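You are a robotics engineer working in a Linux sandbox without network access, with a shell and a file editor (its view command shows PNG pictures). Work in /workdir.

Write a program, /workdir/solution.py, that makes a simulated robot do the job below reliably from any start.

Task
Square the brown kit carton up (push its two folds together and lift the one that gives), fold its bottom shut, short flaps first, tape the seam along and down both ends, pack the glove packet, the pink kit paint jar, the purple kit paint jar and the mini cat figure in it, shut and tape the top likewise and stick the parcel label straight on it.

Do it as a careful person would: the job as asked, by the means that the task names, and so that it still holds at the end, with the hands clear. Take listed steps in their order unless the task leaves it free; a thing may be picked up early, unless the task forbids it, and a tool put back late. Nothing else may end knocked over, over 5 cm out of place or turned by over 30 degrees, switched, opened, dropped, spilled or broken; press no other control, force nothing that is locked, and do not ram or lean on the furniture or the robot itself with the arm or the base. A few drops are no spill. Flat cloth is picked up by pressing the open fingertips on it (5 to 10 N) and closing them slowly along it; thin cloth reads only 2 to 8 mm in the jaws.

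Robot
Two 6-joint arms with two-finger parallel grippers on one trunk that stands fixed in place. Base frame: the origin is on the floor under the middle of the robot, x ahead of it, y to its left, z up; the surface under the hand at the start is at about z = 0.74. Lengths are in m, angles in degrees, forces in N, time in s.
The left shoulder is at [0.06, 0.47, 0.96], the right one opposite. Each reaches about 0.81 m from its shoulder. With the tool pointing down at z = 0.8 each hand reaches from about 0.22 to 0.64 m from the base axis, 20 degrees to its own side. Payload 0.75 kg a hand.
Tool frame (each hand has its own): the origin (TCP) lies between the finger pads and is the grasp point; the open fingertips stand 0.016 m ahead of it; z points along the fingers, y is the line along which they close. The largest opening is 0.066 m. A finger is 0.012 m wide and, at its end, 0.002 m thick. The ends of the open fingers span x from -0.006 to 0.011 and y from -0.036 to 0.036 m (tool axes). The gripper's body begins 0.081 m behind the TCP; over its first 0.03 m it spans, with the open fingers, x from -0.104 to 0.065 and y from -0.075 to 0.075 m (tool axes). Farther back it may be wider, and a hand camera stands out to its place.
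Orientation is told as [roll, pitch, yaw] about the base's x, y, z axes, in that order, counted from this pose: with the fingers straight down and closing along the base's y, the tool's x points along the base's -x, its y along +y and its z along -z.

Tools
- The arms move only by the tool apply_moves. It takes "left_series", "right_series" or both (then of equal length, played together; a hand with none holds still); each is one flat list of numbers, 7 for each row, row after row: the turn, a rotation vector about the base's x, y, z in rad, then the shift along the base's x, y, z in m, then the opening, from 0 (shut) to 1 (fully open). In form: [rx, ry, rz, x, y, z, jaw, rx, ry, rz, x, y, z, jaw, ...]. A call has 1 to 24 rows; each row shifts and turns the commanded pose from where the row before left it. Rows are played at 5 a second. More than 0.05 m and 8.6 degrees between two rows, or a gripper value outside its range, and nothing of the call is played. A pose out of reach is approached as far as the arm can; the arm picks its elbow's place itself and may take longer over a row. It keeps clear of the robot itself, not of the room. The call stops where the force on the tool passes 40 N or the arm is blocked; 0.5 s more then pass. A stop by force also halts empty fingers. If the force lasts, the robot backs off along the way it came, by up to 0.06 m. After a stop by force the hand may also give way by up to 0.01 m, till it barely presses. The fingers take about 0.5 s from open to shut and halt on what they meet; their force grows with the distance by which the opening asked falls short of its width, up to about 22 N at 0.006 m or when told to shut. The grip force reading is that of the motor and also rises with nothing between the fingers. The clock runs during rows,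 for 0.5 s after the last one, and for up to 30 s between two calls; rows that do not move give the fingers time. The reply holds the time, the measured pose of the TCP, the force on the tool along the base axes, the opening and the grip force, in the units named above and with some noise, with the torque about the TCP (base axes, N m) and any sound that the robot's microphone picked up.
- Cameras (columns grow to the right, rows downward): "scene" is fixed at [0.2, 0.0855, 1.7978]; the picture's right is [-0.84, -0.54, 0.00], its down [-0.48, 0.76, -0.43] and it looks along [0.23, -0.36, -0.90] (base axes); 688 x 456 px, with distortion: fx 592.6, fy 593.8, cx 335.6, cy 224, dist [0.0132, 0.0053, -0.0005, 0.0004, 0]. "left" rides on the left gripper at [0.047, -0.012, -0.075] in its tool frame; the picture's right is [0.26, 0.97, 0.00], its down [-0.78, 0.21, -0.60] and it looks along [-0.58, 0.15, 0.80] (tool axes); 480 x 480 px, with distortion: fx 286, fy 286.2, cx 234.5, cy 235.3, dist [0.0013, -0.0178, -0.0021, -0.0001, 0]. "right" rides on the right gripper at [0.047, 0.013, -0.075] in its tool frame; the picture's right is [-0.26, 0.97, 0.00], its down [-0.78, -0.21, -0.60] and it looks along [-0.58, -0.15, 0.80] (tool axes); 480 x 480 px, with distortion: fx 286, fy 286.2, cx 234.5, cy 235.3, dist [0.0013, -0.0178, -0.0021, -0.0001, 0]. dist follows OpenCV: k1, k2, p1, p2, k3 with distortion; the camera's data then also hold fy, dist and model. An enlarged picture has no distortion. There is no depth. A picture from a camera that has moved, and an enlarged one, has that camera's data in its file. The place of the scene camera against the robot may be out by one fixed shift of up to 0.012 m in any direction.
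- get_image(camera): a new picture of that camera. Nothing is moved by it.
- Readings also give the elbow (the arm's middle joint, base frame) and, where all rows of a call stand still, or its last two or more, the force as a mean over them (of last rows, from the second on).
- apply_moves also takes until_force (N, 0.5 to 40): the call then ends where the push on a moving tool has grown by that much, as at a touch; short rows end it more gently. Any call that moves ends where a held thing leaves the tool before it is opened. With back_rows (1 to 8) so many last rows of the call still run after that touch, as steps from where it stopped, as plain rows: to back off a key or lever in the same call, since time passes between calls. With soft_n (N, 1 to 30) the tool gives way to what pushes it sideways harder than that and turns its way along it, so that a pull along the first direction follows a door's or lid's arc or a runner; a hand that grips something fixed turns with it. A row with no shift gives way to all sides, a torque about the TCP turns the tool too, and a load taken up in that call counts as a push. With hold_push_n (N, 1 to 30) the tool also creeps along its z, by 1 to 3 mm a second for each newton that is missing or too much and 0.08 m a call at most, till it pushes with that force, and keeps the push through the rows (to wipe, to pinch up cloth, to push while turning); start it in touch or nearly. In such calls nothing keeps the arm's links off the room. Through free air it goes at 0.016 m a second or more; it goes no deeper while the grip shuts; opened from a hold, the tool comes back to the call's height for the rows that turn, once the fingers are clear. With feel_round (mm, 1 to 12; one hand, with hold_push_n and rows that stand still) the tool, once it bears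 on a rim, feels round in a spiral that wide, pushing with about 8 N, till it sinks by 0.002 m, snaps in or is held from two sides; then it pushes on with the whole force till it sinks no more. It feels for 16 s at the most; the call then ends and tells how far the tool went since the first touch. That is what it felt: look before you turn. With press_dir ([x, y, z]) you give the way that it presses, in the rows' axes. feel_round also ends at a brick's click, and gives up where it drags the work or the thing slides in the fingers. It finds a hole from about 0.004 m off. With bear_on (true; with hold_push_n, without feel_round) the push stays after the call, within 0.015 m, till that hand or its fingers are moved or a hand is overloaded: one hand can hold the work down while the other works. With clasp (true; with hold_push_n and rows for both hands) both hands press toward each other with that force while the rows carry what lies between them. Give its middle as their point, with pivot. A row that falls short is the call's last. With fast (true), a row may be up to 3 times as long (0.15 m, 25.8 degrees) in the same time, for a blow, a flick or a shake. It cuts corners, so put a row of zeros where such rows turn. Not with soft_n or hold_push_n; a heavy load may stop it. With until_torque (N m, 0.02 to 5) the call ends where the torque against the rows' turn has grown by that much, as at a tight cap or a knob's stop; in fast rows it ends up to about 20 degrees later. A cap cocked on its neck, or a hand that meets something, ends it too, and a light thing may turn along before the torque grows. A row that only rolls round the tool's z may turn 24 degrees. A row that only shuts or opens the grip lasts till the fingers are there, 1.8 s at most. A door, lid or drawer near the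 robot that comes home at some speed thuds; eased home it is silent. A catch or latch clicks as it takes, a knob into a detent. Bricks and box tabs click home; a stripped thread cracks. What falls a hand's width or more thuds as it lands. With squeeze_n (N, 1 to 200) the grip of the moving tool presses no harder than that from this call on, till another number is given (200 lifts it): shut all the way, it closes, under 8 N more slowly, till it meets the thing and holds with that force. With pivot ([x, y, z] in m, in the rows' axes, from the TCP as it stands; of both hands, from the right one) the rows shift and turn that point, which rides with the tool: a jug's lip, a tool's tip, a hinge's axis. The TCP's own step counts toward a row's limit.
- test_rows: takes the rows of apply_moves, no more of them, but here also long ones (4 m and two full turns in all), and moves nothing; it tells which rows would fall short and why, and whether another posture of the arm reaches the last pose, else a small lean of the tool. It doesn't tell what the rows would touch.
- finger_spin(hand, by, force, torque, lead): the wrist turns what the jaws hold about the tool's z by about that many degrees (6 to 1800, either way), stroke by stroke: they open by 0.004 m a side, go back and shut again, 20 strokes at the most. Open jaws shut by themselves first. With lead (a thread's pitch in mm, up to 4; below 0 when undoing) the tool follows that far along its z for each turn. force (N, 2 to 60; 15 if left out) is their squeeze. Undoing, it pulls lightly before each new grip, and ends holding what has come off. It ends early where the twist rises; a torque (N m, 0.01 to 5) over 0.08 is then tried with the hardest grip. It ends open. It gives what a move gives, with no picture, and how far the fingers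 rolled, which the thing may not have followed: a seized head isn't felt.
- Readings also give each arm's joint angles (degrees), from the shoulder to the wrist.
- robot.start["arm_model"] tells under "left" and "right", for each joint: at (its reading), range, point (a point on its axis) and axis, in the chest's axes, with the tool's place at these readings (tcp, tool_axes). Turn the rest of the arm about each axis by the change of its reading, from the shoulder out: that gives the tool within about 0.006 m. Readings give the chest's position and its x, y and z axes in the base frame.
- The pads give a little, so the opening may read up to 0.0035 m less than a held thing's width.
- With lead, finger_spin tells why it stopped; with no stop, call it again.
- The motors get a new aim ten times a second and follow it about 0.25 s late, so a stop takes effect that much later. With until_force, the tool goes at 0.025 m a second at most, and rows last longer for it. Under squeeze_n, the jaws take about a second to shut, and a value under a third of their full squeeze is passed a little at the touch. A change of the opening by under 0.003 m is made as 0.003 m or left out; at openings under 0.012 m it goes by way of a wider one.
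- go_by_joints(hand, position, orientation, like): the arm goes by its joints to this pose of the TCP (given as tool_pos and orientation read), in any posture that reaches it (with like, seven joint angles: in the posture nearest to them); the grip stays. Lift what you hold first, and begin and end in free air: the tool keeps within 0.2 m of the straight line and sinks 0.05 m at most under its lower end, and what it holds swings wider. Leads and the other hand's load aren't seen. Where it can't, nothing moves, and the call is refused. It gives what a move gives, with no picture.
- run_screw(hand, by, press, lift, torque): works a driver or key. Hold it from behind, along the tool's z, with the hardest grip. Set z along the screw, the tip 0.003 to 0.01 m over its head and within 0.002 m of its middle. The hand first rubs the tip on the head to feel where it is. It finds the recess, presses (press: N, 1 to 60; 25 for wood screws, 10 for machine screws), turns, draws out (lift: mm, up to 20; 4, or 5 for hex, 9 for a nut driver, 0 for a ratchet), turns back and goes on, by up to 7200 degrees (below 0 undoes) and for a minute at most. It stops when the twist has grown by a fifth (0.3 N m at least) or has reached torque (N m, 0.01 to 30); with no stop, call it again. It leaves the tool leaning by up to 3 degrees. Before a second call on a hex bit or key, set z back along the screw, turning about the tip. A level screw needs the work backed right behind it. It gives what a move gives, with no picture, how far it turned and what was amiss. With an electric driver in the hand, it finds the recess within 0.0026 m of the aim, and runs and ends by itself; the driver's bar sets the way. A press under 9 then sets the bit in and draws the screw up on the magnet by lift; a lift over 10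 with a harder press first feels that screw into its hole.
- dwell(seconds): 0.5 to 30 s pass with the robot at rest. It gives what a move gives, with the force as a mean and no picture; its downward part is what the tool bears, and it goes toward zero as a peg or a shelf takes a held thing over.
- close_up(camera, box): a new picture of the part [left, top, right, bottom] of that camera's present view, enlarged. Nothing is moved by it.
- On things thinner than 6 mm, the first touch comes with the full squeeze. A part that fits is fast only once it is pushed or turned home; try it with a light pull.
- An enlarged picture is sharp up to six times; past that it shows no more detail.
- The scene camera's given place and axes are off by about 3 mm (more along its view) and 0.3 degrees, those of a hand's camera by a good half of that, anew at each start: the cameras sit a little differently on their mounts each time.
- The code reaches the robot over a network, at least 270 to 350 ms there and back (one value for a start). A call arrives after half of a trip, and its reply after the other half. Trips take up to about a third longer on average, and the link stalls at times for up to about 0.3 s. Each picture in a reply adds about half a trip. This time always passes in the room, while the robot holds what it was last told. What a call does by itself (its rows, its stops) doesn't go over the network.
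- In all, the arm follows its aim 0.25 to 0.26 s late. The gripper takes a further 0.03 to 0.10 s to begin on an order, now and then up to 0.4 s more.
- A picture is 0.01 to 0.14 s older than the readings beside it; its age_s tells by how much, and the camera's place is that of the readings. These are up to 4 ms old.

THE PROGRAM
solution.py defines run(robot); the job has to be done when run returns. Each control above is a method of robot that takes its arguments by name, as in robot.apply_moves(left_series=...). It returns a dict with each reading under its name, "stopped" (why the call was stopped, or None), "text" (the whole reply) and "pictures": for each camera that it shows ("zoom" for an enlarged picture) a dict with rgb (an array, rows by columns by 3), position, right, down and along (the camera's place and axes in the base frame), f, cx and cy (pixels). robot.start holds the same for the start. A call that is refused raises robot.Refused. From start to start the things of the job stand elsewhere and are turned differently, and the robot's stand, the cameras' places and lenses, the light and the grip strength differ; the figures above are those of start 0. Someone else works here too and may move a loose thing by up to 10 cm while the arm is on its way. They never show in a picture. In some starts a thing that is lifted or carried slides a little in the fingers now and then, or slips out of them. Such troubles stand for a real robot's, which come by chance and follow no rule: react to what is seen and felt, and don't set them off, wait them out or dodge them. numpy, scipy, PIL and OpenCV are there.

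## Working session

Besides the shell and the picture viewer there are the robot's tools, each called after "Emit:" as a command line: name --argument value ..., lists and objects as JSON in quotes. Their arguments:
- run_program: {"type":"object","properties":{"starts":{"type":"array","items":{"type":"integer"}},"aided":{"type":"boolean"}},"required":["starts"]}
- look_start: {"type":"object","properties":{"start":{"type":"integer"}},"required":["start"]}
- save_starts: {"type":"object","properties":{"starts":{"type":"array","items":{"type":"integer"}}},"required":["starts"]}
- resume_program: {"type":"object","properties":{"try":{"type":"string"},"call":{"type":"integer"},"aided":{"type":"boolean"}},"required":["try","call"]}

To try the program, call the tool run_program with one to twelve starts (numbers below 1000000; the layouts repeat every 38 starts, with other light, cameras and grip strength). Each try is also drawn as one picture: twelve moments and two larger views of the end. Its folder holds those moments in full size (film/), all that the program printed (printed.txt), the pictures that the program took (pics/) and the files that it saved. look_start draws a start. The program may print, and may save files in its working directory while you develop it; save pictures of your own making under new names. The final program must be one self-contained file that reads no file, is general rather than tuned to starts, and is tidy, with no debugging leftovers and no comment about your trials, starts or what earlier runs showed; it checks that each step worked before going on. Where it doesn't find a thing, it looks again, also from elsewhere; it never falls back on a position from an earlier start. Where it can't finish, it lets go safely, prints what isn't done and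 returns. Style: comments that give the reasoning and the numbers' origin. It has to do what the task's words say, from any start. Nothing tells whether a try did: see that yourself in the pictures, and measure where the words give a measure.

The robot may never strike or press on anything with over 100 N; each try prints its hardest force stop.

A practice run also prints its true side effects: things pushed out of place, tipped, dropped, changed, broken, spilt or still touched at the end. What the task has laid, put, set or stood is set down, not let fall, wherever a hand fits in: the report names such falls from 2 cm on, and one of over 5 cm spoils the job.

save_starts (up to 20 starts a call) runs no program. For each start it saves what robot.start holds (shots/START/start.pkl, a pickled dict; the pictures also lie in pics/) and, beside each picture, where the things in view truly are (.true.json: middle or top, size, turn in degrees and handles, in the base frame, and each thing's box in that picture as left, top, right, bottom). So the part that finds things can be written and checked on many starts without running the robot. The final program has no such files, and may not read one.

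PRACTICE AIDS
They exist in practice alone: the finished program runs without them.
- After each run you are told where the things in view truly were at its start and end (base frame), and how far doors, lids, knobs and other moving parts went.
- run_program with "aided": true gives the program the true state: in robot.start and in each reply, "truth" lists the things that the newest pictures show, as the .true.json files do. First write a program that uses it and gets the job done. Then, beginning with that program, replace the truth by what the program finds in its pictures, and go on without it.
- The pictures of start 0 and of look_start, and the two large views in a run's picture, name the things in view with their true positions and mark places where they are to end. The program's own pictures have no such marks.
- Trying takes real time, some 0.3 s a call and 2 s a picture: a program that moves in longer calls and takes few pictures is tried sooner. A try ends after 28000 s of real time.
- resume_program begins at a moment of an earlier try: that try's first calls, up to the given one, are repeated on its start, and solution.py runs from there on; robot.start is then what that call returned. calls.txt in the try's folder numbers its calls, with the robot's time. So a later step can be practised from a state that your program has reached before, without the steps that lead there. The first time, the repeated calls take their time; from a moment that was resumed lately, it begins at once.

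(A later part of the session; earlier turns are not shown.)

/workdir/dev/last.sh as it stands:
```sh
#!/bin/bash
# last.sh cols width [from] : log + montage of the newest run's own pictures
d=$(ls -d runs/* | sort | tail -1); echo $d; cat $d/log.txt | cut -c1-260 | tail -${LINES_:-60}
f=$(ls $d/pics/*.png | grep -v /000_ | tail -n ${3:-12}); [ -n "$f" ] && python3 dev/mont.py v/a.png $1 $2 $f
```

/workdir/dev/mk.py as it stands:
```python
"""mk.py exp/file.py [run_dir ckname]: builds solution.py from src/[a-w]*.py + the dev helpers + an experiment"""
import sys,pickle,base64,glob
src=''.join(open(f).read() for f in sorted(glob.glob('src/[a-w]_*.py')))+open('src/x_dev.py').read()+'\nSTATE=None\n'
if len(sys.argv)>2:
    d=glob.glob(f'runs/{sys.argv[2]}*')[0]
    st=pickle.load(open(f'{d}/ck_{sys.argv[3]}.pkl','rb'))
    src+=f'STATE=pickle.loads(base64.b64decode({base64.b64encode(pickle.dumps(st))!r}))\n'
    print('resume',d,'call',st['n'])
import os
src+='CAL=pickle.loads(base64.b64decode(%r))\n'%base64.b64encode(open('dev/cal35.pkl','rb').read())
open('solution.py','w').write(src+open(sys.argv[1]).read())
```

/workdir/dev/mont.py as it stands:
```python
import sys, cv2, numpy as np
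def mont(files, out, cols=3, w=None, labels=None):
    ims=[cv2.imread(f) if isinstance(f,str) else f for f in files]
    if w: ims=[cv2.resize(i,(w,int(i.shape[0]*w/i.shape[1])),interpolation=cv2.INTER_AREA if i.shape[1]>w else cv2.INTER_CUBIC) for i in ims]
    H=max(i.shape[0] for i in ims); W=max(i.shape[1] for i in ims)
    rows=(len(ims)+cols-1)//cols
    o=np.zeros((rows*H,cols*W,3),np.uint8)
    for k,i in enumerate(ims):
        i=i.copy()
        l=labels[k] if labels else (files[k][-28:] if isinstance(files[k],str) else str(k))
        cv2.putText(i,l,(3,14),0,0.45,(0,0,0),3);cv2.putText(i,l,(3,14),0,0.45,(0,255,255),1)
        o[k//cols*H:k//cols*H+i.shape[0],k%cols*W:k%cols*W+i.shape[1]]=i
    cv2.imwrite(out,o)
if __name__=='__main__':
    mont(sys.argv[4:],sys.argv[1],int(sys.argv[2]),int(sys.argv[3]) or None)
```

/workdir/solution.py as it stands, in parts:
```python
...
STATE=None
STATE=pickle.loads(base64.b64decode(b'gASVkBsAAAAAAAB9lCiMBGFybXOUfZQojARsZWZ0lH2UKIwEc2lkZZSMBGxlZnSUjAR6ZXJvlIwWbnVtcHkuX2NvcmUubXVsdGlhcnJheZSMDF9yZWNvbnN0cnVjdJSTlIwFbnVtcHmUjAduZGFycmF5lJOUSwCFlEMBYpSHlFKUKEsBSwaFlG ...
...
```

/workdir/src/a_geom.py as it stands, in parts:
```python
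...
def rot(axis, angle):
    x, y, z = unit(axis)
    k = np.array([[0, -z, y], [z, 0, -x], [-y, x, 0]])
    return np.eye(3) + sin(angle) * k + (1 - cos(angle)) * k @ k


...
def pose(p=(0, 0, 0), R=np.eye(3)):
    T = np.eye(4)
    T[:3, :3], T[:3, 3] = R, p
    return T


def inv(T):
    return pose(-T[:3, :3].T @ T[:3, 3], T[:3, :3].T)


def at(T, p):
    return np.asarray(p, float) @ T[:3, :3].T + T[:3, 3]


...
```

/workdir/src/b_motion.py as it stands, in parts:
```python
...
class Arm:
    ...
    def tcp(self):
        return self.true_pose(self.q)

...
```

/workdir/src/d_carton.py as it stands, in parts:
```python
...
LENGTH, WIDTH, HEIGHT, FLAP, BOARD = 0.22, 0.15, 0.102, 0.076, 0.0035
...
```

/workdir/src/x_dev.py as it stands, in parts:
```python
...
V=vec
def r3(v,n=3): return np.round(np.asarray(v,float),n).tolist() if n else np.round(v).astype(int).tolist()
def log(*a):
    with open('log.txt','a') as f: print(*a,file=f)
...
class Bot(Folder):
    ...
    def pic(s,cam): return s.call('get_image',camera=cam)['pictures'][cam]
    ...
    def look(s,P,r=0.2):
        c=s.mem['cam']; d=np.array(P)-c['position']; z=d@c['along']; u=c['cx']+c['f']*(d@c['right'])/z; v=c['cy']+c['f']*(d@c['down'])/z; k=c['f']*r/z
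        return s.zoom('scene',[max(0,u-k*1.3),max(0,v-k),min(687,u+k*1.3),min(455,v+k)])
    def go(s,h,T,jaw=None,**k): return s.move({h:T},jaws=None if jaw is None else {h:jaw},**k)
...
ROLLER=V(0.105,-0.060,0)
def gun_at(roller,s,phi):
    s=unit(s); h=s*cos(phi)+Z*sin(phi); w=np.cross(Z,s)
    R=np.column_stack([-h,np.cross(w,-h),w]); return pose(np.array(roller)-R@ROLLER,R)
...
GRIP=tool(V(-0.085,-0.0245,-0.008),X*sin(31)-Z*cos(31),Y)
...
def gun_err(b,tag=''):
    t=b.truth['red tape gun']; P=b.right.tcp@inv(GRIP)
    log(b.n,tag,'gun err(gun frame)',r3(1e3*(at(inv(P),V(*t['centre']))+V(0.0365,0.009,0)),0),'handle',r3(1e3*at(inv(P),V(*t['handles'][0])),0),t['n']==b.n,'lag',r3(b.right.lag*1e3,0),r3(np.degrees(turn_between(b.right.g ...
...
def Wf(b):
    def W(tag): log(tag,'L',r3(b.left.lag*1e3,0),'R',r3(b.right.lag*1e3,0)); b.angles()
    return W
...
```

View /workdir/v/a.png

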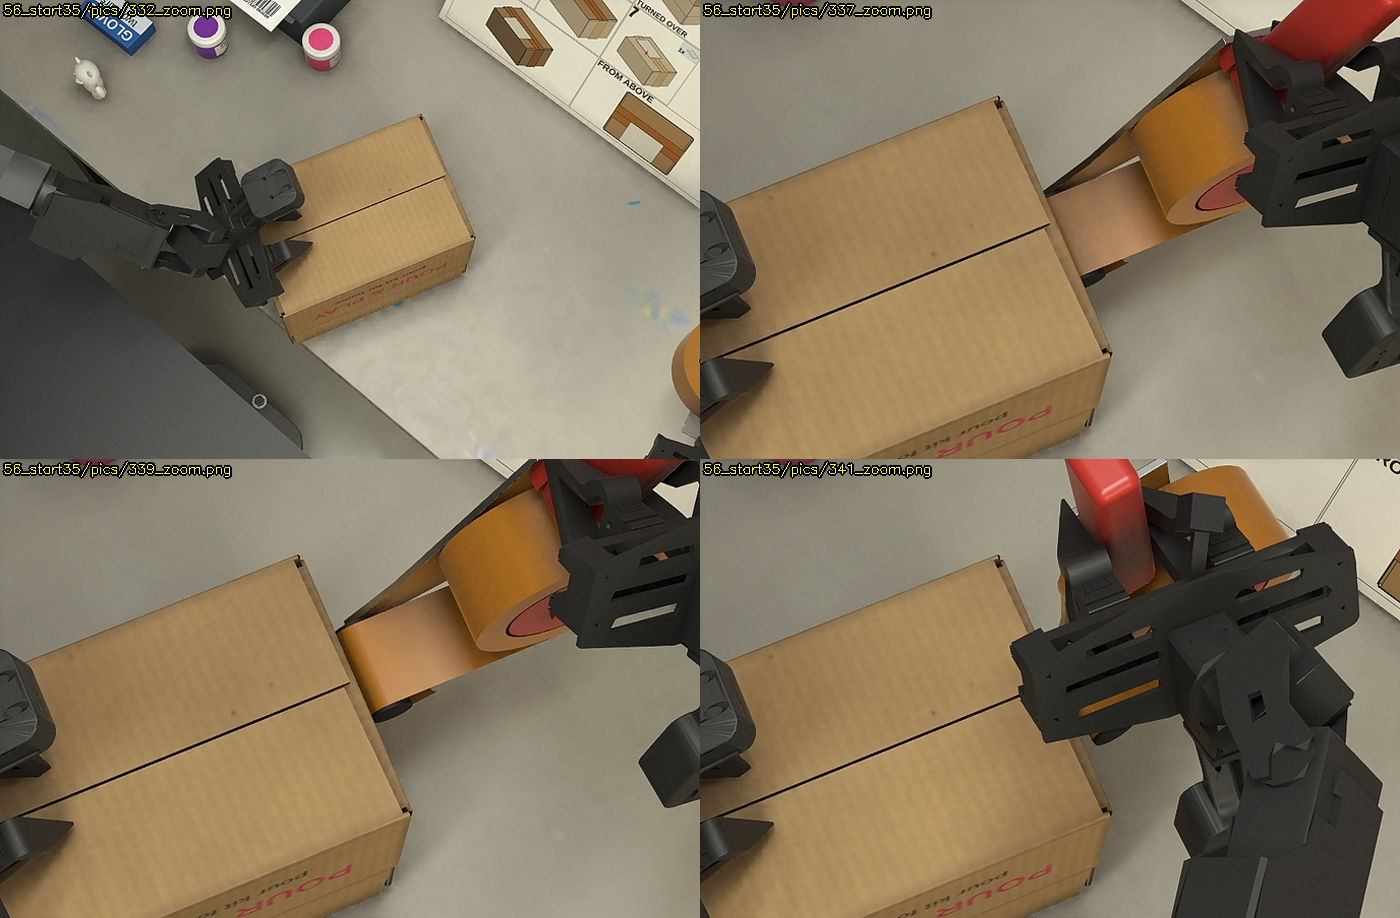

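```bash
cd /workdir && cat > exp/e29.py <<'EOF'
def run(robot):
    b=Bot(robot,STATE); C=V(0.39,-0.1,0.9); W=Wf(b)
    K=pose(V(0.4,-0.098,0.917),rot(Z,153)); R=K[:3,:3]
    def GP(x,z,al): return gun_at(at(K,(x,0,z)),R@X,al)@GRIP
    xw=0.11+BOARD+0.012; zt=BOARD+0.012
    E=at(K,(-0.09,0,0))
    def S(tag): gun_err(b,tag); log('roller',r3(1e3*at(inv(K)@b.right.tcp@inv(GRIP),ROLLER),0))
    b.pic('left'); S('0')
    b.go('right',GP(-0.1,zt+0.012,95),speed=0.04); S('over'); b.pic('left')
    b.go('right',GP(-0.07,zt-0.002,95),speed=0.04); S('top'); b.pic('left')
    b.go('right',GP(-0.02,zt-0.002,100),speed=0.04); S('top'); b.pic('left'); b.look(E,0.15)
    b.go('right',GP(-0.0,zt+0.06,100),speed=0.04); S('up'); b.pic('left'); b.look(E,0.15)
    log({k:v for k,v in b.truth.items() if 'tape' in k})
EOF
python3 dev/mk.py exp/e29.py 056 top && python3 dev/dry.py 35
```

```text
resume runs/056_start35 call 274
dry ok 11 calls 25 rows 0 bad
```

Emit:
resume_program --try "runs/056_start35" --call 274 --aided true

```text
start 35: the program ran to its end; ended at 565 s after 11 calls; force stops 0; side effects: kit carton back bottom is still touched; kit carton front bottom is still touched; pk gun is still touched; picture: runs/057_start35/film.png
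truly, at the start (base frame, m): brown kit carton middle [0.474, -0.105, 0.742], turned -90.0 degrees; glove packet middle [0.44, 0.348, 0.753], turned 91.0 degrees; brown kit carton inside top [0.429, -0.105, 0.818], turned -90.0 degrees; kit paint jar middle [0.566, 0.042, 0.765], turned 7.0 degrees; kit paint jar middle [0.497, 0.235, 0.765], turned 35.0 degrees; mini cat figure middle [0.352, 0.304, 0.778], turned -99.0 degrees; parcel label middle [0.594, 0.195, 0.815], turned -90.0 degrees; brown kit carton left bottom flap middle [0.389, -0.07, 0.748], turned to 0.0 degrees (shut 90.0, open 0.0); brown kit carton front bottom flap middle [0.385, -0.105, 0.742], turned to 0.0 degrees (shut 90.0, open 0.0); label feeder middle [0.62, 0.195, 0.777], turned -90.0 degrees; brown kit carton back bottom flap middle [0.385, -0.255, 0.751], turned to 0.0 degrees (shut 90.0, open 0.0); brown kit carton left wall middle [0.474, -0.07, 0.748], turned to 2.0 degrees (shut 90.0, open 0.0); brown kit carton back wall middle [0.474, -0.255, 0.751], turned to 178.0 degrees (shut 90.0, open 0.0); brown kit carton left top flap middle [0.559, -0.07, 0.748], turned to 0.0 degrees (shut 90.0, open 0.0)
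truly, at the end (base frame, m): brown kit carton middle [0.363, -0.165, 0.866], turned -27.0 degrees; glove packet middle [0.44, 0.348, 0.753], turned 91.0 degrees; brown kit carton inside top [0.398, -0.097, 0.911], turned -27.0 degrees; kit paint jar middle [0.577, 0.111, 0.765], turned 39.0 degrees; kit paint jar middle [0.497, 0.235, 0.765], turned 35.0 degrees; mini cat figure middle [0.352, 0.304, 0.778], turned -99.0 degrees; parcel label middle [0.594, 0.195, 0.815], turned -90.0 degrees; brown kit carton left bottom flap middle [0.334, -0.065, 0.911], turned to 92.7 degrees (shut 90.0, open 0.0); brown kit carton front bottom flap middle [0.381, -0.131, 0.917], turned to 90.4 degrees (shut 90.0, open 0.0); red tape gun middle [0.473, -0.137, 1.115], turned 172.0 degrees; brown kit carton back bottom flap middle [0.42, -0.064, 0.917], turned to 90.6 degrees (shut 90.0, open 0.0); brown kit carton left wall middle [0.301, -0.046, 0.866], turned to 88.3 degrees (shut 90.0, open 0.0); brown kit carton back wall middle [0.437, -0.03, 0.866], turned to 91.7 degrees (shut 90.0, open 0.0); brown kit carton right bottom flap middle [0.466, -0.131, 0.909], turned to 96.8 degrees (shut 90.0, open 0.0); brown kit carton front top flap middle [0.364, -0.163, 0.778], turned to 3.3 degrees (shut 90.0, open 0.0); brown kit carton right wall middle [0.5, -0.149, 0.866], turned to 88.3 degrees (shut 90.0, open 0.0)
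truly, parts that move: brown kit carton left bottom flap turns from 90 (shut) to 0 (open) degrees: 0 at the start, 0 to 92.7 on the way, 92.7 at the end; brown kit carton front bottom flap turns from 90 (shut) to 0 (open) degrees: 0 at the start, 0 to 90.4 on the way, 90.4 at the end; brown kit carton back bottom flap turns from 90 (shut) to 0 (open) degrees: 0 at the start, 0 to 90.6 on the way, 90.6 at the end; brown kit carton left wall turns from 90 (shut) to 0 (open) degrees: 2 at the start, 2 to 88.7 on the way, 88.3 at the end; brown kit carton back wall turns from 90 (shut) to 0 (open) degrees: 178 at the start, 91.3 to 178 on the way, 91.7 at the end; brown kit carton left top flap turns from 90 (shut) to 0 (open) degrees: 0 at the start, 0 to 0 on the way, 0 at the end; brown kit carton right bottom flap turns from 90 (shut) to 0 (open) degrees: 96.8 at the start, 96.8 to 96.8 on the way, 96.8 at the end; brown kit carton right wall turns from 90 (shut) to 0 (open) degrees: 88.7 at the start, 88.3 to 88.7 on the way, 88.3 at the end
```

```bash
cd /workdir && dev/last.sh 4 440 7
```

```text
runs/057_start35
275 0 gun err(gun frame) [-2, 13, 2] handle [-127, -32, 4] True lag [13, -11, -6] [-2, -2, 0] w 0.0239
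roller [-84, 3, 0]
276 over gun err(gun frame) [3, 8, 3] handle [-126, -26, 5] True lag [2, 0, 1] [1, 1, 0] w 0.0217
roller [-99, -1, 29]
278 apply_moves !! None ['heard: rip']
278 top gun err(gun frame) [2, 7, 3] handle [-127, -26, 2] True lag [1, 0, 6] [1, 1, -1] w 0.0216
roller [-68, -4, 20]
280 apply_moves !! None ['heard: rip']
280 top gun err(gun frame) [2, 7, 4] handle [-127, -25, 2] True lag [3, 1, 6] [1, 1, -1] w 0.0216
roller [-17, -6, 21]
283 up gun err(gun frame) [2, 7, 4] handle [-127, -24, 2] True lag [3, 1, -6] [0, 1, 0] w 0.0216
roller [1, -1, 71]
{'red tape gun': {'name': 'red tape gun', 'centre': [0.473, -0.137, 1.115], 'size': [0.307, 0.125, 0.058], 'yaw': 172.0, 'tilt': 88, 'foot_top_z': [0.954, 1.276], 'handles': [[0.469, -0.133, 1.21]], 'n': 285}}
```

View /workdir/v/a.png

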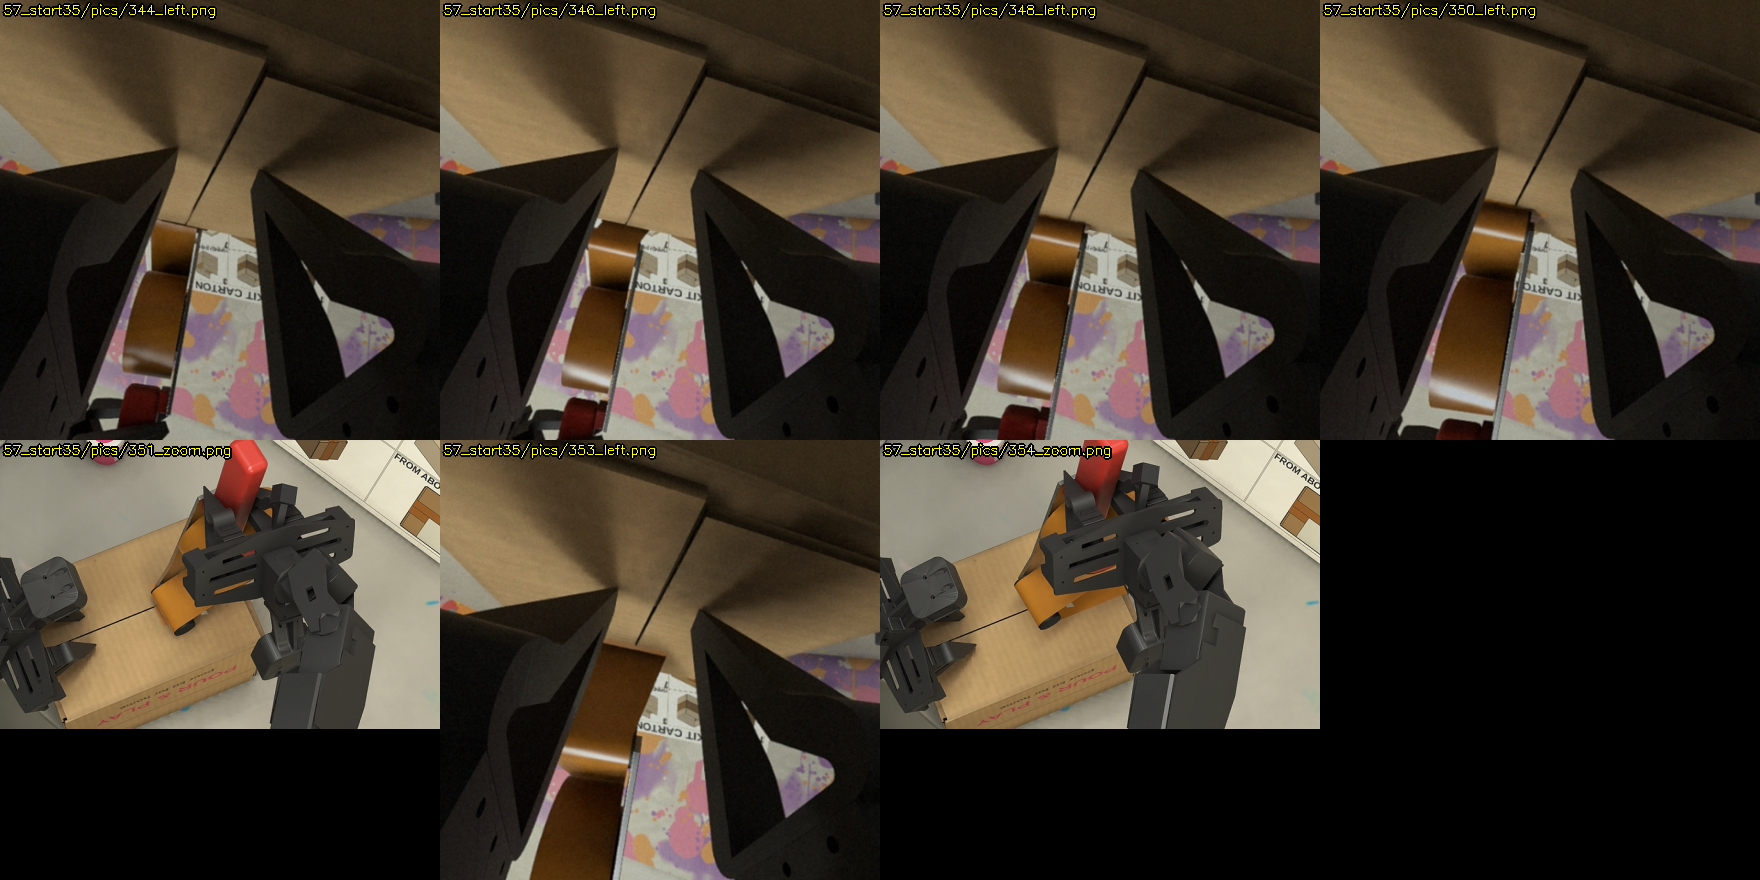

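```bash
cd /workdir && ls src dev exp && wc -l src/*.py
```

```text
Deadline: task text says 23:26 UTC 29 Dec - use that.
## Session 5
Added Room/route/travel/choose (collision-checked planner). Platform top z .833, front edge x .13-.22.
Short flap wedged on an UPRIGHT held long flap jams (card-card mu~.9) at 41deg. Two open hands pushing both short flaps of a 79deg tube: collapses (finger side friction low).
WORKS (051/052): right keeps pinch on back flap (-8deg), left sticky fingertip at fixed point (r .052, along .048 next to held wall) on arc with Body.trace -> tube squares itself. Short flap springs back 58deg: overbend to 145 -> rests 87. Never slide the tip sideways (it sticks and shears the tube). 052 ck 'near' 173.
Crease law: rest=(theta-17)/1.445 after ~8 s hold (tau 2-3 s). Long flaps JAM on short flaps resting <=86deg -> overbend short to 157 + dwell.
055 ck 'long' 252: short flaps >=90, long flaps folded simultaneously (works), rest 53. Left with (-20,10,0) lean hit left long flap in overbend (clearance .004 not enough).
dev:
cal1.py
cal35.pkl
design.py
dry.py
fit1.py
fit2.py
hm.py
last.sh
layouts.py
lib.py
mk.py
mont.py
rect.py
rel.py

exp:
e1.py
e10.py
e11.py
e12.py
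e13.py
e14.py
e15.py
e16.py
e17.py
e18.py
e19.py
e2.py
e20.py
e21.py
e22.py
e23.py
e24.py
e25.py
e26.py
e27.py
e28.py
e29.py
e3.py
e4.py
e5.py
e6.py
e7.py
e8.py
e9.py

src:
a_geom.py
b_motion.py
c_vision.py
d_carton.py
g_fold.py
x_dev.py
  280 src/a_geom.py
  213 src/b_motion.py
   91 src/c_vision.py
   37 src/d_carton.py
   80 src/g_fold.py
  133 src/x_dev.py
  834 total
```

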